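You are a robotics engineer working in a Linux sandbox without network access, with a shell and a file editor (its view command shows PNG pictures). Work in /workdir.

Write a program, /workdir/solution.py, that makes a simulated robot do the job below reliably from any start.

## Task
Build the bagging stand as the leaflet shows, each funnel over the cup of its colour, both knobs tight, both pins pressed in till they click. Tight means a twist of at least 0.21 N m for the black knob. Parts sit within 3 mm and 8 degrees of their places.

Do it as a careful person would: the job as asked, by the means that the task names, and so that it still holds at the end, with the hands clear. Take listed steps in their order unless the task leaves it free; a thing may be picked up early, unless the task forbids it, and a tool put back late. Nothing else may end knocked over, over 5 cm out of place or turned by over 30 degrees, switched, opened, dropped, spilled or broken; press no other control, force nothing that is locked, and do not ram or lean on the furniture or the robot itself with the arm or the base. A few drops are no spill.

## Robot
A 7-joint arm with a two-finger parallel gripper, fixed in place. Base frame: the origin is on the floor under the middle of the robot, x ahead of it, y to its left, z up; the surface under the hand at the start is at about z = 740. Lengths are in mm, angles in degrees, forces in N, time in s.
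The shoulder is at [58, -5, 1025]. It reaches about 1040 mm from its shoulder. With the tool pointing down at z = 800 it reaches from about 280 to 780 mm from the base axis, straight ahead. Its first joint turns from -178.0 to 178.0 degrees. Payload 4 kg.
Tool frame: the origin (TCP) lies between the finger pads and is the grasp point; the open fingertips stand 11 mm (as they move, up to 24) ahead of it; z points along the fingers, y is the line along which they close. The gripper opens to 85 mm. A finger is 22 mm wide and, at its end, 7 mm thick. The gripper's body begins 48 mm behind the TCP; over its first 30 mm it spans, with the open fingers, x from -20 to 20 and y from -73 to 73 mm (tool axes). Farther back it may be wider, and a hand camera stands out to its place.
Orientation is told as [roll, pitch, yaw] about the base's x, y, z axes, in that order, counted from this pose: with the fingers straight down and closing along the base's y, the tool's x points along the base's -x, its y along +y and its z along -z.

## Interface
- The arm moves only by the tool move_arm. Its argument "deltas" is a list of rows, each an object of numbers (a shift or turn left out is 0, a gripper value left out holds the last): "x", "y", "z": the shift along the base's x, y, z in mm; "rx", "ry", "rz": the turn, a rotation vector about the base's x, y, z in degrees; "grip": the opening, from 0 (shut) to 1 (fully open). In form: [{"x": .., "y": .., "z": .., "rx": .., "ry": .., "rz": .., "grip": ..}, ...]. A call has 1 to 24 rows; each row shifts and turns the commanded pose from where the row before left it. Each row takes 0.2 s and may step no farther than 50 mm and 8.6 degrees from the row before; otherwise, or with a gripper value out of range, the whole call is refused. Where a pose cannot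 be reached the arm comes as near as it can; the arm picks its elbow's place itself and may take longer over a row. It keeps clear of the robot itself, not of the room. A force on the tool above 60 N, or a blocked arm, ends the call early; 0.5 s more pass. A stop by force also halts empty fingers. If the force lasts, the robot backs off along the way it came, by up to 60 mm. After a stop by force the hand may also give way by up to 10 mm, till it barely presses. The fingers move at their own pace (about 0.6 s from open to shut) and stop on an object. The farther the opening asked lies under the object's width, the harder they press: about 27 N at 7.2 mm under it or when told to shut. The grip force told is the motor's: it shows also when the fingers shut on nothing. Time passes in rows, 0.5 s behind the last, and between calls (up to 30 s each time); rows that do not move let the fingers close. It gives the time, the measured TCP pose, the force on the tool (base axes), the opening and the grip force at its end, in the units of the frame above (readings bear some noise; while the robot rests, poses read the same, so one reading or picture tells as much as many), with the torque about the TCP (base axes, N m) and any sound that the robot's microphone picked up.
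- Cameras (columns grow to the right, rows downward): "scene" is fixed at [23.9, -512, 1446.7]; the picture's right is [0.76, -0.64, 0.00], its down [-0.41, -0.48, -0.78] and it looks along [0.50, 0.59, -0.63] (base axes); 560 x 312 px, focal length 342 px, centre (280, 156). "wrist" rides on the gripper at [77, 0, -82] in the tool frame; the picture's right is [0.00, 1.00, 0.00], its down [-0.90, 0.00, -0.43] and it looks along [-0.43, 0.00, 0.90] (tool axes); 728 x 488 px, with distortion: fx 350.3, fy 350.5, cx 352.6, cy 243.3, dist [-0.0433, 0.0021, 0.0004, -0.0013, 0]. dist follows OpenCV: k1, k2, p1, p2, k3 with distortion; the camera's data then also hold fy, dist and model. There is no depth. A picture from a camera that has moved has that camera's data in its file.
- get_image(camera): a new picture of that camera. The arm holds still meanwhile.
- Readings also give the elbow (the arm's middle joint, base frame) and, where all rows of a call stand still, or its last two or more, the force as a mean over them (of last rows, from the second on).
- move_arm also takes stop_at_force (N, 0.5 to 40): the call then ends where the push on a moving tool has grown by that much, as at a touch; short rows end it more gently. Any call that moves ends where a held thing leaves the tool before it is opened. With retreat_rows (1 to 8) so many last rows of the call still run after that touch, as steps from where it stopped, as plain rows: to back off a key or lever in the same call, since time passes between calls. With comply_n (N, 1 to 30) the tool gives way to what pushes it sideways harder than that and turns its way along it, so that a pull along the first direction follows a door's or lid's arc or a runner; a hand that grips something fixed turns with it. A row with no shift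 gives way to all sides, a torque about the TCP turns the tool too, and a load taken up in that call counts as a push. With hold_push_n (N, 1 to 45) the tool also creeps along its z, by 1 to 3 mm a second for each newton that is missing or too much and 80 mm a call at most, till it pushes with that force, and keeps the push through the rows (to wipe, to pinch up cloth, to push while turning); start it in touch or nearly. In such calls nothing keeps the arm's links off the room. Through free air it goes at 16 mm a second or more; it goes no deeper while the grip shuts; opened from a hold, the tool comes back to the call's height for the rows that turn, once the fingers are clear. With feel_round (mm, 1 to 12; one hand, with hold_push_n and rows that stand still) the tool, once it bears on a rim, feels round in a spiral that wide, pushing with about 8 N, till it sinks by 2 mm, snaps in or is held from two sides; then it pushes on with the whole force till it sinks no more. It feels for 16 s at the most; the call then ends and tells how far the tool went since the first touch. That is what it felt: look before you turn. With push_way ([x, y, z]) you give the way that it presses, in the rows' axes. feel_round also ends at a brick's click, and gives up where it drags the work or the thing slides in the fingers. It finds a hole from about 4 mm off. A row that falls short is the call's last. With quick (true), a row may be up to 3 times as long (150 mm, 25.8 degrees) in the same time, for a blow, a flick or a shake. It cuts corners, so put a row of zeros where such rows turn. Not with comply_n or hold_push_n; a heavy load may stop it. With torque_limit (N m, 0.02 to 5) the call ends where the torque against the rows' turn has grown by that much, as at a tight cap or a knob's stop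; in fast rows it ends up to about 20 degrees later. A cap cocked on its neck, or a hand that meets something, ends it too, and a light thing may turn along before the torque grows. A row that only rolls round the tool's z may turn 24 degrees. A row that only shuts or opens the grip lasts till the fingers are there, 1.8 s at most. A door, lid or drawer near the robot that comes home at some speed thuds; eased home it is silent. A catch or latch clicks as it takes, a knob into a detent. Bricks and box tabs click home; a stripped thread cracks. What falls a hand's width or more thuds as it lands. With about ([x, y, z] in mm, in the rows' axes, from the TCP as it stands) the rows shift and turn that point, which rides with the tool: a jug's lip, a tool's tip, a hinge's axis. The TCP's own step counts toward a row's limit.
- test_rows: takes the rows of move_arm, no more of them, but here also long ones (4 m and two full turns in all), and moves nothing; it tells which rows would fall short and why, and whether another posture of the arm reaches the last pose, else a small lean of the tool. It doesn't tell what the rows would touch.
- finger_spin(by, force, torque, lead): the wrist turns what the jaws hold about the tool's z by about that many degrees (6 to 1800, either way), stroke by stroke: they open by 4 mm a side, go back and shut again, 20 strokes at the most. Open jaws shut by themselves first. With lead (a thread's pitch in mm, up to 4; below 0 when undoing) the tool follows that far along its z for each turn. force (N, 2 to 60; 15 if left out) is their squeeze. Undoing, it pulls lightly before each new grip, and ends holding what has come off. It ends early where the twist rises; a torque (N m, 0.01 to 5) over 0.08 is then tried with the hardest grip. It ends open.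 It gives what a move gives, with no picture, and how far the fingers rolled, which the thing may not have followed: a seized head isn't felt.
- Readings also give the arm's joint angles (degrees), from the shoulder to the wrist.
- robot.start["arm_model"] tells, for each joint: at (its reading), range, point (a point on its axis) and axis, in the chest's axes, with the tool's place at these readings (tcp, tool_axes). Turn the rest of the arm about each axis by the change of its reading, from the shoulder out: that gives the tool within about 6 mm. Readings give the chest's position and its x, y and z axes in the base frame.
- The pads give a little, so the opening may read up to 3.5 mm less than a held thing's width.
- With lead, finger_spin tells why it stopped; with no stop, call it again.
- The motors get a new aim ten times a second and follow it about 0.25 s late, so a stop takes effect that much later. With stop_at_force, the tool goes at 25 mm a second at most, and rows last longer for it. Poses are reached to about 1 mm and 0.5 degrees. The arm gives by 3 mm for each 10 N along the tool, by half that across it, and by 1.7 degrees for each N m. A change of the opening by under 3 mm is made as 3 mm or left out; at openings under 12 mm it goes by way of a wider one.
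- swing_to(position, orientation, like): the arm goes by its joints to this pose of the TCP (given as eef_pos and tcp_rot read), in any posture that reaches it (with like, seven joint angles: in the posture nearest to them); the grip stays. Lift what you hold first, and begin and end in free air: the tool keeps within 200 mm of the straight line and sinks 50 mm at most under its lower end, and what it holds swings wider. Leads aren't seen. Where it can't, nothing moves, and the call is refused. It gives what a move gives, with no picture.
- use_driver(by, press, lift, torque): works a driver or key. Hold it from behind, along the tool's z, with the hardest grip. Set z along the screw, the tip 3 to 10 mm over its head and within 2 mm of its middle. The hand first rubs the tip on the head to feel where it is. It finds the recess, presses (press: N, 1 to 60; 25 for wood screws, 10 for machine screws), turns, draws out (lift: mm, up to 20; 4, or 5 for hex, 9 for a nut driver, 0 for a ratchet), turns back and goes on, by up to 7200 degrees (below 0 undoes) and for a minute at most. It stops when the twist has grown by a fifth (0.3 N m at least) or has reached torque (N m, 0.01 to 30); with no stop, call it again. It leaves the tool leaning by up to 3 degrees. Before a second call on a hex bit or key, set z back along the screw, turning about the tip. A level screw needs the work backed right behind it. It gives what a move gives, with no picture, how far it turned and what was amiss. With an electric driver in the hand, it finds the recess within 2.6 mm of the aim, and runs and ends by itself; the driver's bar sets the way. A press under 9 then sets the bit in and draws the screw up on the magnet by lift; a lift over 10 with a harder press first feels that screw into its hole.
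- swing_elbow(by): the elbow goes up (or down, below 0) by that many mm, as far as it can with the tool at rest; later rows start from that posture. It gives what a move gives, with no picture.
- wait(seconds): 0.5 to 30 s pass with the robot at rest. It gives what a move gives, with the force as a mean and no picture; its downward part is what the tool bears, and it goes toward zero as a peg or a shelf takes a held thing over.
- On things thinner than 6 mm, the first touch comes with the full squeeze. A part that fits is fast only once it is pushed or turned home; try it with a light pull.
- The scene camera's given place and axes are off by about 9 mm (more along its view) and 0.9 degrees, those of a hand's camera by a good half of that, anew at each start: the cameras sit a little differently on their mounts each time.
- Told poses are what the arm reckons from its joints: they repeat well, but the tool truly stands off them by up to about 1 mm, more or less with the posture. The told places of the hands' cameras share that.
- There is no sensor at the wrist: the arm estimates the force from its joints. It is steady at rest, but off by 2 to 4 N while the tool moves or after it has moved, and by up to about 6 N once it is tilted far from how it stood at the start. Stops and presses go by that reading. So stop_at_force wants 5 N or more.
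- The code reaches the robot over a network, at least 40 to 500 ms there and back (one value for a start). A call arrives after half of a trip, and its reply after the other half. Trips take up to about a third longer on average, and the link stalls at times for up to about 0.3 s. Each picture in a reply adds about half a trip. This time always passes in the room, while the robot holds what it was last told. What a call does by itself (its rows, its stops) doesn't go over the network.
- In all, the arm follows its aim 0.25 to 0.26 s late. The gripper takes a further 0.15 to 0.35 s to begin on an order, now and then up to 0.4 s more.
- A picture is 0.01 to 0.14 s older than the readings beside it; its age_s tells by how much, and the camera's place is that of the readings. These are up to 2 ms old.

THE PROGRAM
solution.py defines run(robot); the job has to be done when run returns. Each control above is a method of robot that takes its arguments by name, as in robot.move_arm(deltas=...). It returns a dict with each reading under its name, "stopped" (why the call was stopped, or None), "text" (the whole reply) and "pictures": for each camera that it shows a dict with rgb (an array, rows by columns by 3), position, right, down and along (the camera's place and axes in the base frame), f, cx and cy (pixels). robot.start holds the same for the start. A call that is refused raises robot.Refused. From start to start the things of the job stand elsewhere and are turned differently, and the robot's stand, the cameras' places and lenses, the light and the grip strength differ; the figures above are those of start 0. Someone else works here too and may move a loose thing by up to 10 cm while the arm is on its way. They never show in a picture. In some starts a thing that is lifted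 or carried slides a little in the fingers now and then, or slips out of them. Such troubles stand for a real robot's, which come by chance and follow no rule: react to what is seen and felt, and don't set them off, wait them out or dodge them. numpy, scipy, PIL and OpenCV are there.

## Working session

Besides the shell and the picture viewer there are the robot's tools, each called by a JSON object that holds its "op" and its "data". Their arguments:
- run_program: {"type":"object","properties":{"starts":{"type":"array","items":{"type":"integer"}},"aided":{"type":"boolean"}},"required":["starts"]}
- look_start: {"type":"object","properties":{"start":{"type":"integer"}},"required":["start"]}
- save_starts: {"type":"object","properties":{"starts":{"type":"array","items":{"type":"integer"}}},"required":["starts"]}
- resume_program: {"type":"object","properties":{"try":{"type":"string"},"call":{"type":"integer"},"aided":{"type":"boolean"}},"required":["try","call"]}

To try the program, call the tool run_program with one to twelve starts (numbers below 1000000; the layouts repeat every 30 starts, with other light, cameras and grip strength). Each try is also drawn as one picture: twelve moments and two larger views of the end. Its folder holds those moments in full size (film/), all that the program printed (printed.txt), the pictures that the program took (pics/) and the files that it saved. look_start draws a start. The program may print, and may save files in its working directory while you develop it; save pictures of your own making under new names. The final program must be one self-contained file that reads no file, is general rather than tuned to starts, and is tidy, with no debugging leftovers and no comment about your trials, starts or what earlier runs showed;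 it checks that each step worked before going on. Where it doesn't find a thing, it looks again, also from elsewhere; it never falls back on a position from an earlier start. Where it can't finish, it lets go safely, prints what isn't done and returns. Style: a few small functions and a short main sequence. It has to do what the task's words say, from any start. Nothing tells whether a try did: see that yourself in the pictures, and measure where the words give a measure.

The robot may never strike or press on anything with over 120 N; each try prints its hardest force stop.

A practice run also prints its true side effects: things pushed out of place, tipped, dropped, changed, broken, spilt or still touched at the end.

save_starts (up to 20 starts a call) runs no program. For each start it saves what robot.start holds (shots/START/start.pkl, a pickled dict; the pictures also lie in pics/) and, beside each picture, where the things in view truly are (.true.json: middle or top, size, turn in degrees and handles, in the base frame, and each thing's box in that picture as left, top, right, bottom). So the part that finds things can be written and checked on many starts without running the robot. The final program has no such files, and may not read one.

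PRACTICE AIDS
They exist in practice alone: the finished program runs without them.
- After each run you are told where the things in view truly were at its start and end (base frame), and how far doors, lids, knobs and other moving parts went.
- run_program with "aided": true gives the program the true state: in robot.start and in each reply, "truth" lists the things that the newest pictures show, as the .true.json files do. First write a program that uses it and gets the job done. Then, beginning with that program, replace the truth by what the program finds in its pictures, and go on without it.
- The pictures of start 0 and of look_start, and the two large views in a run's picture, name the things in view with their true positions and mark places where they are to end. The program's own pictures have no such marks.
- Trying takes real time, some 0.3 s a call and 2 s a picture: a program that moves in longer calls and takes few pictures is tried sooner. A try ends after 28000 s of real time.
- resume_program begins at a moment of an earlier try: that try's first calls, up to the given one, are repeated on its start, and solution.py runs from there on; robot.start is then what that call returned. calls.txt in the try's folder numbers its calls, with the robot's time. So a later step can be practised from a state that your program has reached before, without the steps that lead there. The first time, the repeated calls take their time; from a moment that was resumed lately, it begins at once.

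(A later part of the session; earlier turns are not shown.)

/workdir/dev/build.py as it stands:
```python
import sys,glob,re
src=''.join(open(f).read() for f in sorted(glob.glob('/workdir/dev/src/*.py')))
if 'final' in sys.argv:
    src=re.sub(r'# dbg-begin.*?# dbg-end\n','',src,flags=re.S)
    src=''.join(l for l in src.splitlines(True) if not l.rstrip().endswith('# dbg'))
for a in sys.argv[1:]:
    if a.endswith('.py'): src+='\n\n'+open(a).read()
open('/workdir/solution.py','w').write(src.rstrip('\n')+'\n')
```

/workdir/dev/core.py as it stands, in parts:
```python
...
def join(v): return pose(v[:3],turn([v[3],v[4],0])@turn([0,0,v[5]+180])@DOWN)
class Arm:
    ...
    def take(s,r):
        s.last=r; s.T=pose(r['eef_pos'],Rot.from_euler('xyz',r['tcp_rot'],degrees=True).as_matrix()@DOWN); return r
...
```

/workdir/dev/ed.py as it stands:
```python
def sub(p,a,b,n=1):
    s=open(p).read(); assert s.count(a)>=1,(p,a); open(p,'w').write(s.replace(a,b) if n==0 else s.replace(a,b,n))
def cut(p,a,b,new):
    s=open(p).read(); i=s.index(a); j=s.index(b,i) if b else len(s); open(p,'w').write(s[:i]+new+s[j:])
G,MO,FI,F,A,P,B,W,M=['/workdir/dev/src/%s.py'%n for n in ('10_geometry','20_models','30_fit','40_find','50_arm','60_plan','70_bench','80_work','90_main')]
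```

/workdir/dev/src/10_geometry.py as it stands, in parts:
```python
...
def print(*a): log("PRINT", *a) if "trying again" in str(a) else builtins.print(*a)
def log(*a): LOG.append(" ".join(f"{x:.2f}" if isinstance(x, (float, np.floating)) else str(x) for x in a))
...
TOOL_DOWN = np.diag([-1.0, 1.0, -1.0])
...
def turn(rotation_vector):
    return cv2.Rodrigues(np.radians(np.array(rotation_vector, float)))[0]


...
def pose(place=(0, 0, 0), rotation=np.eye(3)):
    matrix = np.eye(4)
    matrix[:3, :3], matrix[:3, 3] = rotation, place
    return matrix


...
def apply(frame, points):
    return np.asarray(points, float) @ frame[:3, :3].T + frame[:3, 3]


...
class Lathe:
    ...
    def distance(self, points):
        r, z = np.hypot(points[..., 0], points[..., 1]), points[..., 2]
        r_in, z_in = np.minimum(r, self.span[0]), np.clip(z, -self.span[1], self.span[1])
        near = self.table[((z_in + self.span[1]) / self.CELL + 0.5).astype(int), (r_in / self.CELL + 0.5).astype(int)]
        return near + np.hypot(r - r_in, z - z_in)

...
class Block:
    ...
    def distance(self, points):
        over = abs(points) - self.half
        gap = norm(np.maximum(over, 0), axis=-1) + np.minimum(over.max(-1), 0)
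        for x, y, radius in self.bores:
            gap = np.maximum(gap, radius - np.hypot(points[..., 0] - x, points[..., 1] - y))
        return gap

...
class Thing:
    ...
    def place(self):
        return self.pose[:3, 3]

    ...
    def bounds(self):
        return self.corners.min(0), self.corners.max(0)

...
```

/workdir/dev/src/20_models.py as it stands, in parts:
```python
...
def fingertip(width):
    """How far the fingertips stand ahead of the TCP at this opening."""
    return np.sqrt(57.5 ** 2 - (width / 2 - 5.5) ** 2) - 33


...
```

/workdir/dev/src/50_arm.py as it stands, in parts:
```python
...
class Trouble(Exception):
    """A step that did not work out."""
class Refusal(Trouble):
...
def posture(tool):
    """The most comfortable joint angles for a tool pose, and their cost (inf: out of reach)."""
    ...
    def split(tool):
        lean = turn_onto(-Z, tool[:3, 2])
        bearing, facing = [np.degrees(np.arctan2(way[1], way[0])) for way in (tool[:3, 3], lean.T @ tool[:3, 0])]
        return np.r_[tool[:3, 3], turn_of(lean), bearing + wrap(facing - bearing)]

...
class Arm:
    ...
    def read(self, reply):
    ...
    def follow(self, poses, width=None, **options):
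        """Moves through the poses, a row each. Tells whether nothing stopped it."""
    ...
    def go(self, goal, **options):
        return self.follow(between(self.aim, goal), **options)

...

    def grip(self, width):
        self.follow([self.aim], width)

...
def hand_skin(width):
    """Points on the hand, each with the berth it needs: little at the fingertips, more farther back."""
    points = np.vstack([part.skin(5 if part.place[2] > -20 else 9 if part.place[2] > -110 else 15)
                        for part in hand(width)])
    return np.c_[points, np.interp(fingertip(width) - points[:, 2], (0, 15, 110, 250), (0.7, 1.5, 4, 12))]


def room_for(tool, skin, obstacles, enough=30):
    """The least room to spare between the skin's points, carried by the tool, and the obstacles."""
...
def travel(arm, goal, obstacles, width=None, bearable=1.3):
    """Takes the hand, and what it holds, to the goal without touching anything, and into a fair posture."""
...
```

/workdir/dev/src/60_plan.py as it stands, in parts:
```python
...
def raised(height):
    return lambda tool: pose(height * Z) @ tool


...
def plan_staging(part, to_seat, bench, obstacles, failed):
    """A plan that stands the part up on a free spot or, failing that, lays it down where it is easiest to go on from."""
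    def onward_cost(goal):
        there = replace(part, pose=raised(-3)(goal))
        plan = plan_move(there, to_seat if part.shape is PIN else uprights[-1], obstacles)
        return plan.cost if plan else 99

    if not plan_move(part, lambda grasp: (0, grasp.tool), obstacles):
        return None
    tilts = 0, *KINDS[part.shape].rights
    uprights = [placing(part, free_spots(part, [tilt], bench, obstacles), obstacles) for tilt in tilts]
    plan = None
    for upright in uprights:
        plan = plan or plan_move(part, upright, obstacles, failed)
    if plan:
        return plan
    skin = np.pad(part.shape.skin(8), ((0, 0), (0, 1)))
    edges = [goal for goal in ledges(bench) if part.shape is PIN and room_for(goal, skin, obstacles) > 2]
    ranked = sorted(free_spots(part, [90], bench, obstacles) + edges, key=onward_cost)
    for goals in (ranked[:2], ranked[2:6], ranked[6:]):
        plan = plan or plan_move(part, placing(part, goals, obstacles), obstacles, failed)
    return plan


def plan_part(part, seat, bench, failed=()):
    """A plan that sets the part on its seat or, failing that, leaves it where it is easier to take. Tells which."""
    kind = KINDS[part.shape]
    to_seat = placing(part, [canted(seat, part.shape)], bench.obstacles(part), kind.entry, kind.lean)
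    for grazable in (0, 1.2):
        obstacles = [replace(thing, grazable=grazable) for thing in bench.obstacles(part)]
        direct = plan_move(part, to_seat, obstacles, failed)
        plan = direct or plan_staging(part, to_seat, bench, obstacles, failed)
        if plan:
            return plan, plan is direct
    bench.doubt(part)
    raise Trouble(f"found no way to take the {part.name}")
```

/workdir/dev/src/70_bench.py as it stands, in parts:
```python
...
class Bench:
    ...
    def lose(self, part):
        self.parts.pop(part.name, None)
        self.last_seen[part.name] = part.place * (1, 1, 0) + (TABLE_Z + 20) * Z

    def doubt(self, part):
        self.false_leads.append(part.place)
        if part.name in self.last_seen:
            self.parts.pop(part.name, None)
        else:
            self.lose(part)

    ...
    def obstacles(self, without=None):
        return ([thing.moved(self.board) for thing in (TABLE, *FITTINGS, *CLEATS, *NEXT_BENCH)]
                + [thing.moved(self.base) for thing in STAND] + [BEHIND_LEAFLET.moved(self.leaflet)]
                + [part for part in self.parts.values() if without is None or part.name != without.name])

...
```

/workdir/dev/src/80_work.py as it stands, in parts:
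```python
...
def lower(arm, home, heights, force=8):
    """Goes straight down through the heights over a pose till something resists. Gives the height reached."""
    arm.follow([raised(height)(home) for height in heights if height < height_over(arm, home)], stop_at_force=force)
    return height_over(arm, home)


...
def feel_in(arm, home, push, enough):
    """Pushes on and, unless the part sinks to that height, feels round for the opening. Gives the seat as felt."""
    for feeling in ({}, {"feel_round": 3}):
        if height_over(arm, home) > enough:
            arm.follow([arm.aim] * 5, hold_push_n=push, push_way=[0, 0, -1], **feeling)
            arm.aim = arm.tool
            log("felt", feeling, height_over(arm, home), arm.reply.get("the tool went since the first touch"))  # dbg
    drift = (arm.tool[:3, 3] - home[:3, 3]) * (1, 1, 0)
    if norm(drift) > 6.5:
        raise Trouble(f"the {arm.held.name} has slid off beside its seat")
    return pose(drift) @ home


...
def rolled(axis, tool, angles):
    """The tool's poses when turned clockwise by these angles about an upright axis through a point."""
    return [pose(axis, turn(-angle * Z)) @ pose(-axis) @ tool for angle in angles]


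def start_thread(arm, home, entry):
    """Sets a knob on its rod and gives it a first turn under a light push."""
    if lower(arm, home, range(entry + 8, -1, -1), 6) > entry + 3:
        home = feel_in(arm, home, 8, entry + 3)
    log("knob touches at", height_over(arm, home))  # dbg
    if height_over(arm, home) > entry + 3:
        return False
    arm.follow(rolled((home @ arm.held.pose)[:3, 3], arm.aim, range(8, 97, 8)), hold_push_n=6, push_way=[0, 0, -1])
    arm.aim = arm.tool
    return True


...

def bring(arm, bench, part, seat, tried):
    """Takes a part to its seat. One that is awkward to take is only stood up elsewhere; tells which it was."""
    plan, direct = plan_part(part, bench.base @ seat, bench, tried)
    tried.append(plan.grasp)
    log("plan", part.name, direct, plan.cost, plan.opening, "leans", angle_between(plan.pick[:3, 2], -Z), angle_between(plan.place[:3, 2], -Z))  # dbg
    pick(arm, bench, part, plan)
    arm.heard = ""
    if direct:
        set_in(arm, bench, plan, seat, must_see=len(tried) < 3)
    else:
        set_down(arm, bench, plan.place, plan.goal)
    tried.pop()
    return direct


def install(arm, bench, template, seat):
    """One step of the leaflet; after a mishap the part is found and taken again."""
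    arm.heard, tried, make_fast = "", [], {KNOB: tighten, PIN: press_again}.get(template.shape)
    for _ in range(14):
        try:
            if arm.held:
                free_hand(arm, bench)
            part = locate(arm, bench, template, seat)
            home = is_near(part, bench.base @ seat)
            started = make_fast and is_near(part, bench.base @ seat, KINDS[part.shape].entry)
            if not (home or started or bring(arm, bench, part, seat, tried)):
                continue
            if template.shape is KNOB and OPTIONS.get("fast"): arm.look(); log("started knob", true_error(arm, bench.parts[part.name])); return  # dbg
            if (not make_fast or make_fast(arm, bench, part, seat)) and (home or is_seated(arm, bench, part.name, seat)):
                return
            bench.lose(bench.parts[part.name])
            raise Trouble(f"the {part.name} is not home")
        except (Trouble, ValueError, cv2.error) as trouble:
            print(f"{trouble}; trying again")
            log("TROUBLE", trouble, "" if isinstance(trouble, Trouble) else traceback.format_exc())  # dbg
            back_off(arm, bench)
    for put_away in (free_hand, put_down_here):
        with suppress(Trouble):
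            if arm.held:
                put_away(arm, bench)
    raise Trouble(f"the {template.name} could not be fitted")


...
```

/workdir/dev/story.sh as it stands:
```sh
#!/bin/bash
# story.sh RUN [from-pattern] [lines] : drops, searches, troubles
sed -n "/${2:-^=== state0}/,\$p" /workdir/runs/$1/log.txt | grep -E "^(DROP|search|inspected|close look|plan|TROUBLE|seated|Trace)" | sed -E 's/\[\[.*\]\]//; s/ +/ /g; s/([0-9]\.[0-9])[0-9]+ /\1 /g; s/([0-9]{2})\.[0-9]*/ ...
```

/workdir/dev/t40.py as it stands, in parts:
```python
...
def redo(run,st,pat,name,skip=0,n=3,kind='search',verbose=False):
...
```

```bash
cd /workdir; for s in 304 309; do echo == $s; grep -E "^DROP|left the tool" runs/044_start$s/log.txt | grep -v -E "^(PRINT|TROUBLE)" | cut -c1-80; done; echo == 316; dev/story.sh 044_start316 "^=== state5" 45; echo == 318; dev/story.sh 044_start318 "^=== state2" 10
```

```text
== 304
DROP yellow cup [371.62 484.65 864.63]
DROP red cup [422.91 433.44 845.57]
DROP left knob [305.75 542.72 891.28]
DROP keeper [270.88 467.11 836.68]
== 309
DROP left tube [ 736.08 -178.46  879.85]
DROP blue funnel [673.97 446.77 858.43]
DROP red funnel [501.47 357.33 929.12]
DROP pad [ 350.13 -129.23  824.57]
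== 316
plan bridge True 0.3 64  0.0 0.00
DROP bridge [442 130 848]
TROUBLE dropped on purpose 
search bridge 3 0.5 [-0.2 -60 21]
inspected 0.5 [-0.3 -60 21] 21 | truth [0.9 -0.6 1. ] tilt 22
TROUBLE found no way to take the bridge 
search bridge 3 0.5 [-0.2 -60 20]
search bridge 11 0.2 [-72 -60 22]
search bridge 3 0.0 [387 146 10 ]
search bridge 3 0.1 [-461 84 13]
search bridge 11 0.2 [-72 -60 21]
inspected 0.2 [71 -60 21] 20 | truth [0.8 71 1. ] tilt 22
TROUBLE the bridge is not where it seemed to be 
search bridge 3 0.4 [-0.2 -60 21]
search bridge 11 0.2 [71 -60 22]
search bridge 3 0.0 [389 142 15]
search bridge 3 0.1 [-460 61 14]
search bridge 11 0.5 [-0.2 -60 21 ]
inspected 0.5 [-0.1 -60 21] 21 | truth [1. -0.3 1. ] tilt 22
TROUBLE found no way to take the bridge 
search bridge 3 0.2 [71 -60 20]
search bridge 11 0.2 [71 -60 22 ]
search bridge 3 0.0 [386 149 4.54]
search bridge 3 0.1 [-461 81 13]
search bridge 11 0.2 [71 -60 21 ]
inspected 0.2 [71 -60 21 ] 20 | truth [1.1 71 1.4] tilt 22
TROUBLE the bridge is not where it seemed to be 
search bridge 3 0.5 [0.0 -60 21]
search bridge 11 0.2 [-395 -232 -0.09]
search bridge 3 0.1 [360 -98 9.71]
search bridge 3 0.0 [-461 90 10 ]
search bridge 11 0.2 [-363 -232 1.37]
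inspected 0.1 [-238 -113 23 ] 1.5 | truth [53 -239 -1.3] tilt 22
TROUBLE the bridge is not where it seemed to be 
search bridge 3 0.5 [-0.2 -60 21 ]
search bridge 11 0.2 [-283 -229 16]
search bridge 3 0.1 [362 -99 11]
search bridge 3 0.1 [-346 -21 3.14]
search bridge 11 0.2 [-369 -230 12]
inspected 0.0 [-233 -75 24] 7.8 | truth [15 -233 -2.2] tilt 22
TROUBLE the bridge is not where it seemed to be 
search bridge 3 0.4 [-0.2 -60 22 ]
search bridge 11 0.1 [207 -231 0.57]
search bridge 3 0.0 [321 161 18]
search bridge 3 0.1 [-461 114 14]
== 318
inspected 0.5 [-80 -177 30] 17 | truth [-0. 0.5 0.9] tilt 18
plan red cup True 0.7 57  7.9 12
DROP red cup [86 382 832]
TROUBLE dropped on purpose 
search red cup 3
search red cup 11 0.0 [72 97 34]
search red cup 3
search red cup 3
search red cup 11 0.0 [70 97 41]
TROUBLE the red cup was not found 
```

View /workdir/runs/044_start316/film.png

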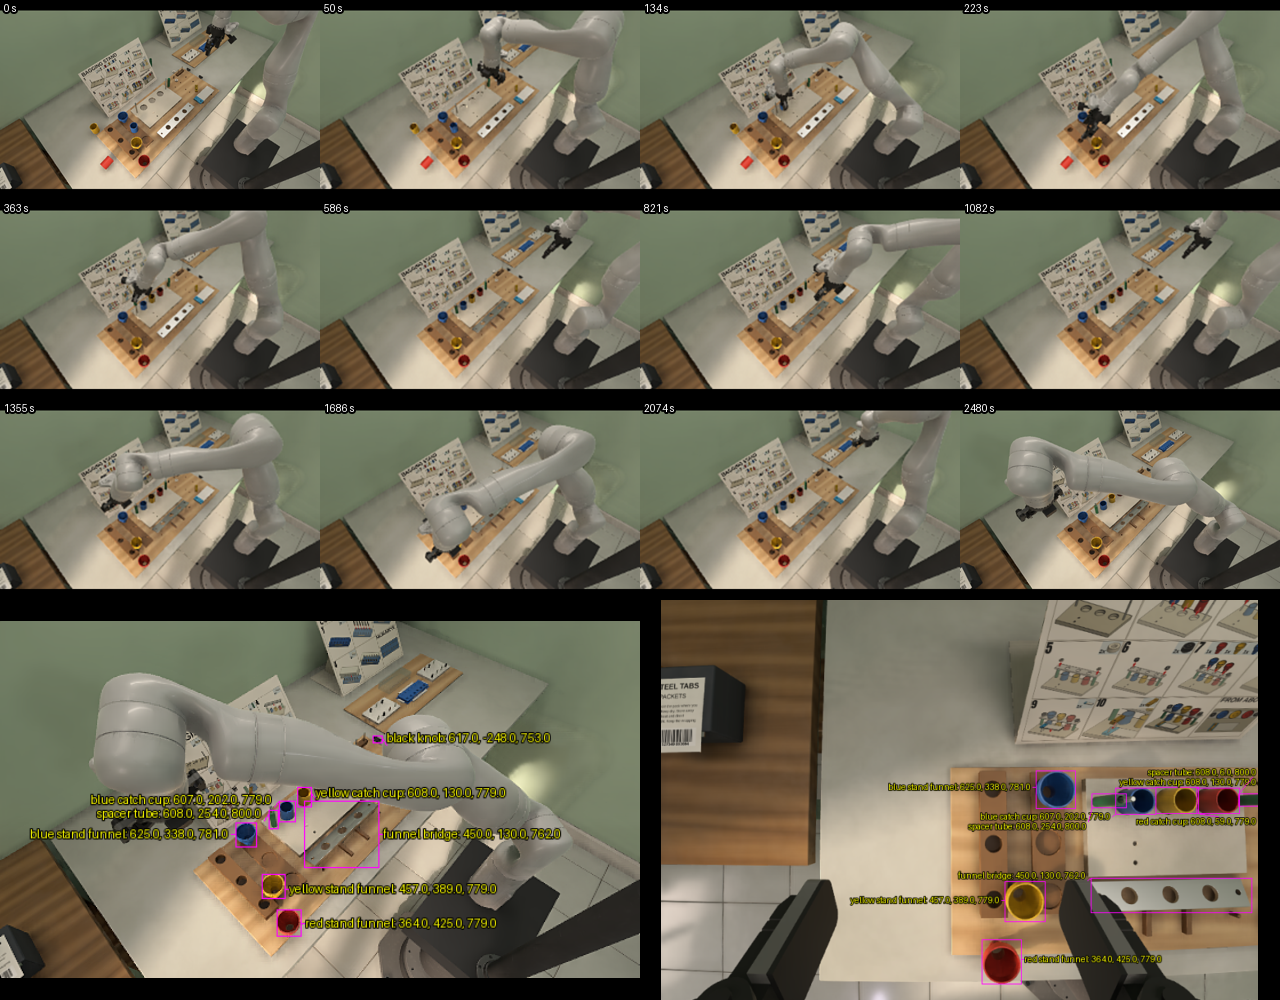

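```bash
cd /workdir && python - <<'E'
import glob,re,collections
n=collections.Counter(); carries=collections.Counter()
for f in sorted(glob.glob('runs/0[2-4]*/log.txt')):
    if int(f[5:8])<27: continue
    L=open(f).read().split('\n'); kind=None; out=[]
    for i,l in enumerate(L):
        m=re.match(r'plan (.*?) (True|False)',l)
        if m: kind=m.group(1); carries[kind.split()[-1]]+=1; ip=i
        if l.startswith('TROUBLE') and ('left the tool' in l or 'not in the fingers' in l):
            nxt=[x for x in L[i:i+400] if x.startswith('inspected')][:1]
            pos=[x for x in L[ip:i] if x.startswith('#') and '[' in x]
            z=re.findall(r'\[(.*?)\]',pos[-1])[0].split()[2]
            w=re.sub(r'\s+',' ',nxt[0][10:60]) if nxt else ''
            w=re.sub(r'\.\d*','',w.split('|')[0][5:])
            out.append(f"{kind} {'slip' if 'left' in l[:90] and 'tool' in l else 'empty'} z={float(z):.0f} -> {w}"); n[kind.split()[-1]]+=1
        if l.startswith('TROUBLE found no way'): out.append('NOWAY '+l[30:])
    if out and f[5:8] not in('039','041'): print(f[5:-8],'; '.join(dict.fromkeys(out))[:260])
print(n,carries)
E
```

```text
027_start122 left knob slip z=917 -> [315 211 14] 90 
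027_start130 yellow cup slip z=918 -> [-419 -70 20] 90 ; keeper slip z=871 -> 
029_start166 bridge slip z=900 -> [377 107 12] 49 ; left knob slip z=926 -> [377 0 13] 50 
030_start156 right washer slip z=924 -> [-391 -68 18] 71 ; keeper slip z=876 -> 
030_start158 NOWAY he blue cup 
034_start155 yellow cup slip z=951 -> [-198 118 36] 99 ; red funnel slip z=960 -> [-82 0 44] 70 
034_start161 near pin slip z=931 -> [331 130 40] 0 
034_start162 left tube slip z=957 -> [ 89 192 19] 66 
034_start163 NOWAY he right washer 
035_start201 left washer empty z=768 -> [252 255 2] 0 ; yellow funnel slip z=959 -> [-365 -172 24] 82 
037_start206 near pin empty z=830 -> [331 130 39] 0 
038_start211 left knob slip z=894 -> [160 72 18] 178 ; near pin slip z=932 -> [236 156 8] 89 ; near pin empty z=776 -> [183 92 15] 90 
038_start223 right washer empty z=774 -> [378 146 7] 28 ; yellow funnel empty z=853 -> [-478 -87 19] 71 ; near pin slip z=933 -> [164 77 18] 64 ; near pin empty z=790 -> [-29 3 29 ] 90 Traceback (most recent call last):
  File "<stdin>", line 12, in <module>
IndexError: list index out of range
```

```bash
cd /workdir && for f in runs/04[2-4]*/log.txt; do echo "$(dirname $f | cut -c6-) $(grep -E '^TROUBLE.*(left the tool|not in the fingers|no way)' $f | sed -E 's/TROUBLE //; s/stopped on the way.*/slip/' | uniq -c | tr -s ' ' | tr '\n' ';' | cut -c1-150) plans $(grep -c '^plan' $f)"; done; echo; grep -h "^plan" runs/0{27,29,30,34,35,36,37,38,42,43,44}*/log.txt | wc -l; ls -d runs/0{27,29,30,34,35,36,37,38,42,43,44}* | wc -l;  grep -B12 -A2 "left the tool" runs/034_start162/log.txt | cut -c1-150 | head -24
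```

```text
042_start300  plans 27
042_start302  1 slip; plans 19
042_start305  1 the near pin is not in the fingers ; plans 19
042_start307  plans 8
043_start303  1 found no way to take the left knob ; 1 slip; plans 18
043_start306  1 the right washer is not in the fingers ; plans 26
043_start308  plans 1
043_start314  plans 12
044_start304  plans 24
044_start309  1 the left washer is not in the fingers ; plans 24
044_start316  2 found no way to take the bridge ; plans 9
044_start318  plans 3

824
44
#134 look
board 0.68 [-0.26 -0.03  0.29] [-0.   -0.    0.06]
seated? red cup 0.65 [-0.59  0.48 -1.24] 0.21 | truth [-0.4  1.6  0.1] tilt 0
=== state3 at call 134 time 302.40 real 559
plan left tube True 2.44 34 leans 12.00 12.00
#135 [690.9 327.4 851.1] [ 33.  56.  16.  54. -16.  60.   8.] [-0.4 -1.3  0.4] 34.00 t=315/578  
#136 look
confirm left tube 0.52 [ 0.95 -0.38 -0.08] 0.34 | truth [-0.3  0.2  0. ] tilt 0
#137 [692.4 327.5 845.9] [ 33.  57.  16.  53. -16.  59.   8.] [-0.5 -1.5 -0.3] 34.00 t=317/581  
#138 [699.4 332.  806.6] [ 33.  61.  15.  53. -16.  56.   8.] [-0.5 -0.9  0.9] 34.00 t=320/584  
#139 [699.4 331.9 806.6] [ 33.  61.  15.  52. -16.  57.   8.] [-0.7  0.8  0.9] 18.00 t=322/586  
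#140 [699.7 331.  831.7] [ 33.  60.  15.  50. -16.  60.   8.] [-0.9 -0.9  1.3] 18.00 t=323/588  
#141 [457.1 462.7 956.9] [ 57.  37.  14.  73. -10.  60.   6.] [-1.1 -0.3 -1. ] 0.00 t=326/595 stopped in row 12: the held thing left the tool; the com
TROUBLE stopped on the way: stopped in row 12: the held thing left the tool; the commanded pose is now the measured one 
#142 [456.7 462.6 957. ] [ 57.  37.  14.  73. -10.  60.   5.] [-0.3 -0.6  0. ] 24.80 t=328/596  
#143 [457.  461.7 997.8] [57. 35. 14. 68. -9. 66.  5.] [-0.7 -2.8  0.3] 24.80 t=329/597  
```

```bash
cd /workdir && cat > /tmp/e.py <<'E'
exec(open('/workdir/dev/ed.py').read())
sub(P,'''        if plan:
            return plan, plan is direct
    bench.doubt(part)
    raise Trouble(f"found no way to take the {part.name}")
''','''        if plan:
            break
    return plan, plan is direct


def plan_drag(part, obstacles):
    """The poses in which the shut fingertips, laid on a hemmed-in part, draw it towards the open. None if there are none."""
    skin, walls = part.skin(3), [thing for thing in obstacles if thing.bounds[1][2] > part.place[2] + 2]
    ways = [length * turn(yaw * Z)[0] for length in (10, 18) for yaw in range(0, 360, 30)]
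    way = max(ways, key=lambda shift: min(wall.distance(skin + shift).min() for wall in walls))
    tops = skin[skin[:, 2] > skin[:, 2].max() - 2]
    touch = tops[norm(tops - part.place, axis=1).argmin()] + fingertip(0) * Z
    for tool in sorted([pose(touch, turn(yaw * Z) @ TOOL_DOWN) for yaw in range(0, 360, 30)], key=lambda t: posture(t)[1]):
        tools = [pose(share * way) @ tool for share in np.linspace(0, 1, 10)]
        if all(np.isfinite(posture(end)[1]) and room_for(end, hand_skin(0), obstacles, 3) >= 0 for end in tools[::3]):
            return tools
''')
sub(P,'''"""A plan that sets the part on its seat or, failing that, leaves it where it is easier to take. Tells which."""''',
'''"""A plan that sets the part on its seat, else one that leaves it where it is easier to take, or None. Tells which."""''')
sub(W,'''def bring(arm, bench, part, seat, tried):
    """Takes a part to its seat. One that is awkward to take is only stood up elsewhere; tells which it was."""
    plan, direct = plan_part(part, bench.base @ seat, bench, tried)
''','''def drag(arm, bench, part):
    """Draws a part that is plainly there, but cannot be taken, a little way out of its corner."""
    tools = part.score > 0.48 and plan_drag(part, bench.obstacles(part))
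    if not tools:
        bench.doubt(part)
        raise Trouble(f"found no way to take the {part.name}")
    travel(arm, raised(35)(tools[0]), bench.obstacles(), 0)
    height = lower(arm, tools[0], range(30, -9, -2), 6)
    log("drag", part.name, tools[-1][:3, 3] - tools[0][:3, 3], height)  # dbg
    arm.follow([raised(height)(tool) for tool in tools], stop_at_force=12)
    arm.go(raised(35)(arm.tool))
    bench.lose(part)


def bring(arm, bench, part, seat, tried):
    """Takes a part to its seat. One that is awkward to take is only moved to a better place; tells which it was."""
    plan, direct = plan_part(part, bench.base @ seat, bench, tried)
    if not plan:
        drag(arm, bench, part)
        return False
''')
E
python /tmp/e.py; python dev/build.py; grep -A6 "^DROP bridge" runs/044_start316/log.txt | cut -c1-110; grep "^inspected" runs/044_start316/log.txt | sed -n 3,12p | cut -c1-60; cat > dev/t43.py <<'E'
exec(open('/workdir/dev/t40.py').read())
f,V,b=redo('044_start316',5,'DROP bridge','bridge',3,3,'inspect')
T=plan_drag(f,b.obstacles(f)); builtins.print(apply(inv(b.board),[T[0][:3,3],T[-1][:3,3]]),posture(T[0]))
E
python dev/t43.py
```

```text
DROP bridge [442.73 130.04 848.55]
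#202 [443.  129.5 861.6] [  0.  29. -25. 109.  17.  45.  55.] [-1.  -0.8 -2.5] 60.50 t=430/586  
#203 [442.8 128.7 932.9] [ -2.  23. -28. 104.  12.  57.  60.] [ 1.4 -1.1 -1.2] 60.50 t=432/587  
#204 [443.1 129.  932. ] [ -2.  23. -28. 104.  12.  57.  60.] [ 1.1 -0.9 -1.2] 0.00 t=434/588  
PRINT dropped on purpose; trying again
TROUBLE dropped on purpose 
#205 [443.1 129.  932. ] [ -2.  23. -28. 104.  12.  57.  60.] [ 1.1 -0.8 -1.2] 55.10 t=435/590  
inspected 0.47 [-419.38   -6.82   19.83] 91.83 | truth [-0.3
inspected 0.62 [72.19  9.43 44.07] 90.07 | truth [0.9 0.3 2.
inspected 0.50 [ -0.32 -60.68  21.47] 21.22 | truth [ 0.9 -0
inspected 0.29 [ 71.96 -60.38  21.49] 20.65 | truth [ 0.8 71
inspected 0.54 [ -0.1  -60.71  21.47] 21.41 | truth [ 1.  -0
inspected 0.20 [ 71.93 -60.66  21.1 ] 20.36 | truth [ 1.1 71
inspected 0.14 [-238.81 -113.22   23.8 ] 1.54 | truth [  53.
inspected 0.07 [-233.28  -75.48   24.67] 7.89 | truth [  15.
inspected 0.22 [ 198.33 -118.15   14.23] 5.11 | truth [ 58.8
inspected 0.00 [-179.36 -149.97   -0.65] 6.22 | truth [  89.
044_start316 bridge inspect 3 (0.5, array([ -0., -61.,  21.]), 21) 5 s
[[  1.21 -78.97  57.11]
 [-16.79 -79.    57.11]] (array([ 19.2 ,  33.41,   0.  , 115.81,  -0.  ,  30.78,  10.8 ]), np.float64(0.003454035449963532))
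```

```bash
cd /workdir && cat > /tmp/e.py <<'E'
exec(open('/workdir/dev/ed.py').read())
cut(P,'def plan_drag','    tops = skin','''def plan_drag(part, obstacles):
    """The poses in which the shut fingertips, laid on a hemmed-in part, draw it towards the open, or None."""
    def crowding(shift):
        gaps = np.min([wall.distance(skin + shift) for wall in walls], 0)
        return np.mean(np.maximum(20 - gaps, 0)) + max(-gaps.min(), 0)

    skin, walls = part.skin(3), [thing for thing in obstacles if thing.bounds[1][2] > part.place[2] + 2]
    way = min([length * turn(yaw * Z)[0] for length in (10, 18) for yaw in range(0, 360, 30)], key=crowding)
''')
sub(W,'part.score > 0.48 and plan_drag','part.score > 0.45 and plan_drag')
E
python /tmp/e.py; python dev/build.py; python dev/t43.py; echo "dict(resume='044_start316/state5.pkl', call=205, stop=6)" > options.txt
```

```text
044_start316 bridge inspect 3 (0.5, array([ -0., -61.,  21.]), 21) 5 s
[[  1.21 -78.97  57.11]
 [ 16.82 -87.93  57.11]] (array([ 19.2 ,  33.41,   0.  , 115.81,  -0.  ,  30.78,  10.8 ]), np.float64(0.003454035449963532))
```

{"op": "resume_program", "data": {"try": "044_start316", "call": 205, "aided": true}}

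```text
start 316: the program ran to its end; ended at 1968 s after 720 calls; force stops 0; side effects: none; picture: runs/045_start316/film.png
truly, at the start (base frame, mm): funnel bridge middle [410.0, 130.0, 765.0], turned -90.0 degrees; blue catch cup middle [540.0, 335.0, 777.0], turned -90.0 degrees; blue stand funnel middle [625.0, 338.0, 781.0], turned -51.0 degrees; yellow catch cup middle [699.0, 484.0, 766.0], turned 2.0 degrees; yellow stand funnel middle [457.0, 389.0, 779.0], turned 97.0 degrees; red catch cup middle [502.0, 549.0, 761.0], turned -174.0 degrees; red stand funnel middle [364.0, 425.0, 779.0], turned -70.0 degrees; spacer tube middle [619.0, -37.0, 784.0], turned -108.0 degrees; thick washer middle [612.0, -110.0, 753.0], turned -68.0 degrees; spacer tube middle [848.0, -99.0, 775.0], turned 64.0 degrees; thick washer middle [684.0, -168.0, 744.0], turned 174.0 degrees; bag pad middle [400.0, -130.0, 762.0], turned -90.0 degrees; brass keeper bar middle [469.0, -143.0, 755.0], turned 37.0 degrees; black knob middle [617.0, -248.0, 753.0], turned 147.0 degrees; black knob middle [509.0, -248.0, 753.0], turned -32.0 degrees; bag pin middle [640.0, -158.0, 777.0], turned -90.0 degrees
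truly, at the end (base frame, mm): funnel bridge middle [459.0, 128.0, 760.0], turned -90.0 degrees; blue catch cup middle [607.0, 202.0, 779.0], turned -68.0 degrees; blue stand funnel middle [625.0, 338.0, 781.0], turned -51.0 degrees; yellow catch cup middle [608.0, 130.0, 779.0], turned -13.0 degrees; yellow stand funnel middle [457.0, 389.0, 779.0], turned 97.0 degrees; red catch cup middle [608.0, 59.0, 779.0], turned 79.0 degrees; red stand funnel middle [364.0, 425.0, 779.0], turned -70.0 degrees; spacer tube middle [608.0, 6.0, 800.0], turned -70.0 degrees; spacer tube middle [608.0, 254.0, 800.0], turned 63.0 degrees; bag pad middle [400.0, -130.0, 762.0], turned -90.0 degrees; brass keeper bar middle [469.0, -143.0, 755.0], turned 37.0 degrees; black knob middle [509.0, -248.0, 753.0], turned -33.0 degrees; bagging stand work board middle [510.0, 130.0, 755.0], turned -90.0 degrees; stand base middle [565.0, 130.0, 806.0], turned -90.0 degrees; bagging stand leaflet middle [813.0, 179.0, 873.0], turned -88.0 degrees
Traceback (most recent call last):
  File "solution.py", line 2169, in run
    if i not in OPTIONS.get("skip", ()): install(arm, bench, part, seat)
                                         ~~~~~~~^^^^^^^^^^^^^^^^^^^^^^^^
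  File "solution.py", line 2082, in install
    raise Trouble(f"the {template.name} could not be fitted")
<run_path>.Trouble: the bridge could not be fitted
```

```bash
cd /workdir && grep -E "^(search|inspected|drag|plan|TROUBLE|confirm)" runs/045_start316/log.txt | sed -E 's/ +/ /g' | cut -c1-100 | head -24; grep -B4 -A3 "^drag" runs/045_start316/log.txt | head -20 | cut -c1-170
```

```text
plan bridge True 0.30 64 leans 0.00 0.00
confirm bridge 0.07 [-0.76 -0.89 0.07] 0.89 | truth [41. 0.6 -2.6] tilt 22
TROUBLE the bridge is not where it was 
search bridge 3 0.55 [ -0.07 -60.71 21.42]
inspected 0.53 [ -0.04 -60.91 21.49] 21.24 | truth [ 1.2 -0.3 1. ] tilt 22
drag bridge [ -9. -15.59 0. ] -3.56
search bridge 3 0.57 [ -0.43 -58.38 21.01]
inspected 0.51 [ 0.17 -58.77 20.87] 19.26 | truth [1. 0.9 0.6] tilt 20
drag bridge [ -9. -15.59 0. ] -0.70
search bridge 3 0.56 [ 1.64 -54.82 20.56]
inspected 0.57 [ 1.8 -55.34 20.34] 18.20 | truth [ 0.6 -0.4 0.1] tilt 18
drag bridge [ -9. -15.59 0. ] 1.56
search bridge 3 0.53 [ 1.71 -53.95 19.81]
inspected 0.53 [ 2.18 -54.21 20.19] 17.35 | truth [ 0.5 -0.1 0.3] tilt 18
drag bridge [-15.59 -9. 0. ] 1.75
search bridge 3 0.55 [ 1.99 -53.54 20.17]
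inspected 0.44 [ 1.79 -53.66 20.24] 16.68 | truth [-0.1 -0.4 0.2] tilt 18
TROUBLE found no way to take the bridge 
search bridge 3 0.55 [ 2.1 -53.5 19.9]
search bridge 11 0.56 [ 1.92 -53.77 20.75]
search bridge 3 0.08 [386.5 148.24 10.43]
search bridge 3 0.16 [-461.23 81.99 13.73]
search bridge 11 0.26 [-70.47 -54.47 20.64]
inspected 0.55 [ 1.9 -54.07 19.93] 17.23 | truth [ 0.3 -0.3 0.5] tilt 18
#220 look
inspected 0.53 [ -0.04 -60.91  21.49] 21.24 | truth [ 1.2 -0.3  1. ] tilt 22
#221 [429.9 132.  831.8] [  9.  30. -14. 114.  11.  38.  -0.] [-0.1  0.3 -0.1] 0.00 t=472/482  
#222 [429.9 131.3 793.1] [ 11.  35. -12. 116.  13.  31.  -2.] [-1.  -0.1  1. ] 0.00 t=477/491 stopped in row 20: the force on the tool changed by as much  
drag bridge [ -9.   -15.59   0.  ] -3.56
#223 [422.5 116.4 794.1] [  9.  34. -12. 118.  13.  30.  -0.] [-1.   0.5  1.1] 0.00 t=480/503  
#224 [422.7 116.9 828. ] [  7.  30. -14. 116.  12.  36.   1.] [-0.7 -0.1 -0.8] 0.00 t=482/507  
#225 [377.  182.7 984.8] [ 57.   3.   1. 128.  48.  44. -68.] [-0.5 -0.8 -1.8] 85.30 t=484/509  
--
#236 look
inspected 0.51 [  0.17 -58.77  20.87] 19.26 | truth [1.  0.9 0.6] tilt 20
#237 [432.4 132.6 829.6] [ 14.  30.  -8. 114.   6.  37.   4.] [ 0.  -1.4 -1.5] 0.00 t=511/539  
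#238 [432.8 133.1 794.7] [ 14.  34.  -7. 115.   7.  31.   4.] [ 0.  -1.3  1.7] 0.00 t=516/545 stopped in row 19: the force on the tool changed by as much  
drag bridge [ -9.   -15.59   0.  ] -0.70
#239 [423.2 116.7 794.7] [ 13.  33.  -7. 118.   8.  30.   5.] [1.1 0.4 1.1] 0.00 t=519/556  
#240 [422.6 116.3 828.5] [ 12.  29.  -8. 116.   7.  36.   6.] [-1.   0.6 -1.3] 0.00 t=520/559  
#241 [379.1 181.6 984. ] [ 56.   3.   0. 128.  47.  44. -67.] [-1.1 -0.7 -0.7] 85.30 t=522/561  
--
#252 look
inspected 0.57 [  1.8  -55.34  20.34] 18.20 | truth [ 0.6 -0.4  0.1] tilt 18
```

```bash
cd /workdir && cat > /tmp/e.py <<'E'
exec(open('/workdir/dev/ed.py').read())
sub(W,'''    arm.follow([raised(height)(tool) for tool in tools], stop_at_force=12)
    arm.go(raised(35)(arm.tool))
''','''    arm.press([raised(height)(tool) for tool in tools[:1] * 6 + tools], 8)
    arm.go(raised(35)(arm.tool))
''')
sub(A,'''    def grip(self, width):''','''    def press(self, poses, force, **options):
        """Follows the poses while it pushes down with that force."""
        self.follow(poses, hold_push_n=force, push_way=[0, 0, -1], **options)
        self.aim = self.tool

    def grip(self, width):''')
sub(W,'''            arm.follow([arm.aim] * 5, hold_push_n=push, push_way=[0, 0, -1], **feeling)
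            arm.aim = arm.tool
''','''            arm.press([arm.aim] * 5, push, **feeling)
''')
sub(W,'''    arm.follow(rolled((home @ arm.held.pose)[:3, 3], arm.aim, range(8, 97, 8)), hold_push_n=6, push_way=[0, 0, -1])
    arm.aim = arm.tool
''','''    arm.press(rolled((home @ arm.held.pose)[:3, 3], arm.aim, range(8, 97, 8)), 6)
''')
E
python /tmp/e.py; sed -i 's/for _ in range(14):/for _ in range(OPTIONS.get("tries", 14)):  # TEMP/' dev/src/80_work.py; python dev/build.py; sed -i 's/for _ in range(OPTIONS.get("tries", 14)):  # TEMP/for _ in range(14):/' dev/src/80_work.py; echo "dict(resume='044_start316/state5.pkl', call=205, stop=6, tries=5)" > options.txt
```

```text
(no output)
```

{"op": "resume_program", "data": {"try": "044_start316", "call": 205, "aided": true}}

```text
start 316: the program ran to its end; ended at 603 s after 70 calls; force stops 0; side effects: none; picture: runs/046_start316/film.png
truly, at the start (base frame, mm): funnel bridge middle [410.0, 130.0, 765.0], turned -90.0 degrees; blue catch cup middle [540.0, 335.0, 777.0], turned -90.0 degrees; blue stand funnel middle [625.0, 338.0, 781.0], turned -51.0 degrees; yellow catch cup middle [699.0, 484.0, 766.0], turned 2.0 degrees; yellow stand funnel middle [457.0, 389.0, 779.0], turned 97.0 degrees; red catch cup middle [502.0, 549.0, 761.0], turned -174.0 degrees; red stand funnel middle [364.0, 425.0, 779.0], turned -70.0 degrees; spacer tube middle [619.0, -37.0, 784.0], turned -108.0 degrees; thick washer middle [612.0, -110.0, 753.0], turned -68.0 degrees; spacer tube middle [848.0, -99.0, 775.0], turned 64.0 degrees; thick washer middle [684.0, -168.0, 744.0], turned 174.0 degrees; bag pad middle [400.0, -130.0, 762.0], turned -90.0 degrees; brass keeper bar middle [469.0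, -143.0, 755.0], turned 37.0 degrees; black knob middle [617.0, -248.0, 753.0], turned 147.0 degrees; black knob middle [509.0, -248.0, 753.0], turned -32.0 degrees; bag pin middle [640.0, -158.0, 777.0], turned -90.0 degrees
truly, at the end (base frame, mm): funnel bridge middle [455.0, 115.0, 760.0], turned -90.0 degrees; blue catch cup middle [607.0, 202.0, 779.0], turned -68.0 degrees; blue stand funnel middle [625.0, 338.0, 781.0], turned -51.0 degrees; yellow catch cup middle [608.0, 130.0, 779.0], turned -13.0 degrees; yellow stand funnel middle [457.0, 389.0, 779.0], turned 97.0 degrees; red catch cup middle [608.0, 59.0, 779.0], turned 79.0 degrees; red stand funnel middle [364.0, 425.0, 779.0], turned -70.0 degrees; spacer tube middle [608.0, 6.0, 800.0], turned -70.0 degrees; spacer tube middle [608.0, 254.0, 800.0], turned 63.0 degrees; bag pad middle [400.0, -130.0, 762.0], turned -90.0 degrees; brass keeper bar middle [469.0, -143.0, 755.0], turned 37.0 degrees; black knob middle [509.0, -248.0, 753.0], turned -33.0 degrees; bagging stand work board middle [510.0, 130.0, 755.0], turned -90.0 degrees; stand base middle [565.0, 130.0, 806.0], turned -90.0 degrees; bagging stand leaflet middle [813.0, 179.0, 873.0], turned -88.0 degrees
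Traceback (most recent call last):
  File "solution.py", line 2172, in run
    if i not in OPTIONS.get("skip", ()): install(arm, bench, part, seat)
                                         ~~~~~~~^^^^^^^^^^^^^^^^^^^^^^^^
  File "solution.py", line 2085, in install
    raise Trouble(f"the {template.name} could not be fitted")
<run_path>.Trouble: the bridge could not be fitted
```

```bash
cd /workdir && grep -E "^(search|inspected|drag|plan|TROUBLE|confirm|seated|held)" runs/046_start316/log.txt | sed -E 's/ +/ /g' | cut -c1-100 | head -24; grep -B1 -A2 "^drag" runs/046_start316/log.txt | head -10 | cut -c1-170
```

```text
plan bridge True 0.30 64 leans 0.00 0.00
confirm bridge 0.06 [-0.56 -1.53 0.03] 0.50 | truth [40.8 1.2 -2.6] tilt 22
TROUBLE the bridge is not where it was 
search bridge 3 0.53 [ -0.21 -60.58 22.04]
inspected 0.53 [ -0.37 -60.77 21.39] 20.86 | truth [ 1. -0.6 1.1] tilt 22
drag bridge [ -9. -15.59 0. ] -2.83
search bridge 3 0.50 [ 13.83 -63.65 23. ]
inspected 0.50 [ 14.25 -64.22 22.7 ] 24.03 | truth [ 0.5 -0. 0.8] tilt 24
drag bridge [-5. -8.66 0. ] -5.84
search bridge 3 0.53 [ 15.86 -59.88 21.35]
inspected 0.52 [ 15.72 -60.31 21.58] 21.22 | truth [ 0.6 0.5 -0.1] tilt 21
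drag bridge [ -9. -15.59 0. ] -3.04
search bridge 3 0.57 [ 15.75 -56.63 20.46]
inspected 0.54 [ 15.6 -56.97 20.64] 18.79 | truth [0.3 0.4 0.8] tilt 19
drag bridge [ -9. -15.59 0. ] 1.39
#222 [431.6 132.  793.6] [ 10.  35. -12. 115.  14.  31.  -2.] [-2.  -0.3  1.4] 0.00 t=476/45 stopped in row 20: the force on the tool changed by as much  
drag bridge [ -9.   -15.59   0.  ] -2.83
#223 [422.  117.3 792.9] [  9.  34. -12. 118.  14.  29.  -1.] [-2.5  0.   8.1] 0.00 t=480/60  
#224 [421.7 116.8 824.3] [  7.  30. -14. 117.  12.  35.   0.] [-1.6  0.3  0.3] 0.00 t=481/64  
--
#238 [427.  116.1 792.9] [ 12.  34.  -7. 117.   8.  30.   5.] [ 0.1 -0.5  1.3] 0.00 t=516/103 stopped in row 20: the force on the tool changed by as much  
drag bridge [-5.   -8.66  0.  ] -5.84
#239 [425.4 112.  792.8] [ 12.  33.  -7. 118.   8.  28.   5.] [1.9 3.6 7.8] 0.00 t=521/118  
#240 [422.5 108.4 824.6] [ 11.  29.  -8. 117.   7.  34.   6.] [-1.2 -1.4 -0.6] 0.00 t=522/121  
--
```

```bash
cd /workdir && cat > /tmp/e.py <<'E'
exec(open('/workdir/dev/ed.py').read())
cut(P,'    def crowding(shift):','    tops = skin','''    def crowding(shift):
        return np.maximum(20 - np.min([wall.distance(skin + shift) for wall in walls], 0), 0).sum()

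    skin, walls = part.skin(3), [thing for thing in obstacles if thing.bounds[1][2] > part.place[2] + 2]
    way = 20 * min([turn(yaw * Z)[0] for yaw in range(0, 360, 15)], key=crowding)
''')
E
python /tmp/e.py; python dev/t43.py; sed -i 's/for _ in range(14):/for _ in range(OPTIONS.get("tries", 14)):  # TEMP/' dev/src/80_work.py; python dev/build.py; sed -i 's/for _ in range(OPTIONS.get("tries", 14)):  # TEMP/for _ in range(14):/' dev/src/80_work.py
```

```text
044_start316 bridge inspect 3 (0.5, array([ -0., -61.,  21.]), 21) 5 s
[[  1.21 -78.97  57.11]
 [  1.25 -98.97  57.11]] (array([ 19.2 ,  33.41,   0.  , 115.81,  -0.  ,  30.78,  10.8 ]), np.float64(0.003454035449963532))
```

{"op": "resume_program", "data": {"try": "044_start316", "call": 205, "aided": true}}

```text
start 316: the program ran to its end; ended at 989 s after 271 calls; force stops 0; side effects: none; picture: runs/047_start316/film.png
truly, at the start (base frame, mm): funnel bridge middle [410.0, 130.0, 765.0], turned -90.0 degrees; blue catch cup middle [540.0, 335.0, 777.0], turned -90.0 degrees; blue stand funnel middle [625.0, 338.0, 781.0], turned -51.0 degrees; yellow catch cup middle [699.0, 484.0, 766.0], turned 2.0 degrees; yellow stand funnel middle [457.0, 389.0, 779.0], turned 97.0 degrees; red catch cup middle [502.0, 549.0, 761.0], turned -174.0 degrees; red stand funnel middle [364.0, 425.0, 779.0], turned -70.0 degrees; spacer tube middle [619.0, -37.0, 784.0], turned -108.0 degrees; thick washer middle [612.0, -110.0, 753.0], turned -68.0 degrees; spacer tube middle [848.0, -99.0, 775.0], turned 64.0 degrees; thick washer middle [684.0, -168.0, 744.0], turned 174.0 degrees; bag pad middle [400.0, -130.0, 762.0], turned -90.0 degrees; brass keeper bar middle [469.0, -143.0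, 755.0], turned 37.0 degrees; black knob middle [617.0, -248.0, 753.0], turned 147.0 degrees; black knob middle [509.0, -248.0, 753.0], turned -32.0 degrees; bag pin middle [640.0, -158.0, 777.0], turned -90.0 degrees
truly, at the end (base frame, mm): funnel bridge middle [608.0, 130.0, 839.0], turned -90.0 degrees; blue catch cup middle [607.0, 202.0, 779.0], turned -68.0 degrees; blue stand funnel middle [625.0, 338.0, 781.0], turned -51.0 degrees; yellow catch cup middle [608.0, 130.0, 779.0], turned -13.0 degrees; yellow stand funnel middle [457.0, 389.0, 779.0], turned 97.0 degrees; red catch cup middle [608.0, 59.0, 779.0], turned 79.0 degrees; red stand funnel middle [364.0, 425.0, 779.0], turned -70.0 degrees; spacer tube middle [608.0, 6.0, 800.0], turned -70.0 degrees; spacer tube middle [608.0, 254.0, 800.0], turned 63.0 degrees; thick washer middle [684.0, -168.0, 744.0], turned 174.0 degrees; bag pad middle [400.0, -130.0, 762.0], turned -90.0 degrees; brass keeper bar middle [469.0, -143.0, 755.0], turned 37.0 degrees; black knob middle [617.0, -248.0, 753.0], turned 146.0 degrees; black knob middle [509.0, -248.0, 753.0], turned -33.0 degrees; bag pin middle [640.0, -158.0, 777.0], turned -90.0 degrees; stand base middle [565.0, 130.0, 806.0], turned -90.0 degrees
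```

```bash
cd /workdir && grep -E "^(search|inspected|drag|plan|TROUBLE|confirm|seated|held)" runs/047_start316/log.txt | sed -E 's/ +/ /g' | cut -c1-100 | head -24
```

```text
plan bridge True 0.30 64 leans 0.00 0.00
confirm bridge 0.06 [-0.53 -1.48 0.05] 0.50 | truth [40.8 1.1 -2.6] tilt 22
TROUBLE the bridge is not where it was 
search bridge 3 0.51 [ -0.3 -60.87 22.08]
inspected 0.43 [ 0.09 -60.24 21.75] 20.21 | truth [ 0.5 -0.2 0.7] tilt 22
TROUBLE found no way to take the bridge 
search bridge 3 0.58 [ -0.55 -60.08 21.69]
search bridge 11 0.26 [ 71.68 -60.43 21.88]
search bridge 3 0.08 [385.84 148.4 9.08]
search bridge 3 0.10 [-466.85 84.96 10.32]
search bridge 11 0.30 [-72.24 -60.58 22.01]
inspected 0.31 [ 71.98 -60.31 21.95] 21.66 | truth [ 0.7 71.7 0.5] tilt 22
TROUBLE the bridge is not where it seemed to be 
search bridge 3 0.48 [ -0.07 -60.54 22.07]
search bridge 11 0.57 [ -0.23 -60.5 21.91]
search bridge 3 0.07 [389.33 142.72 15.93]
search bridge 3 0.15 [-460.87 64.26 14.22]
search bridge 11 0.52 [ -0.51 -60.11 22.34]
inspected 0.55 [ -0.14 -61.02 21.64] 21.33 | truth [ 1.3 -0.4 0.8] tilt 22
drag bridge [-20. 0. 0.] -3.44
search bridge 3 0.58 [ -1.25 -72.18 25.18]
search bridge 11 0.58 [ -0.83 -72.12 25.18]
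search bridge 3 0.03 [393.77 213.38 0.49]
search bridge 3 0.14 [-460.85 62. 15.12]
```

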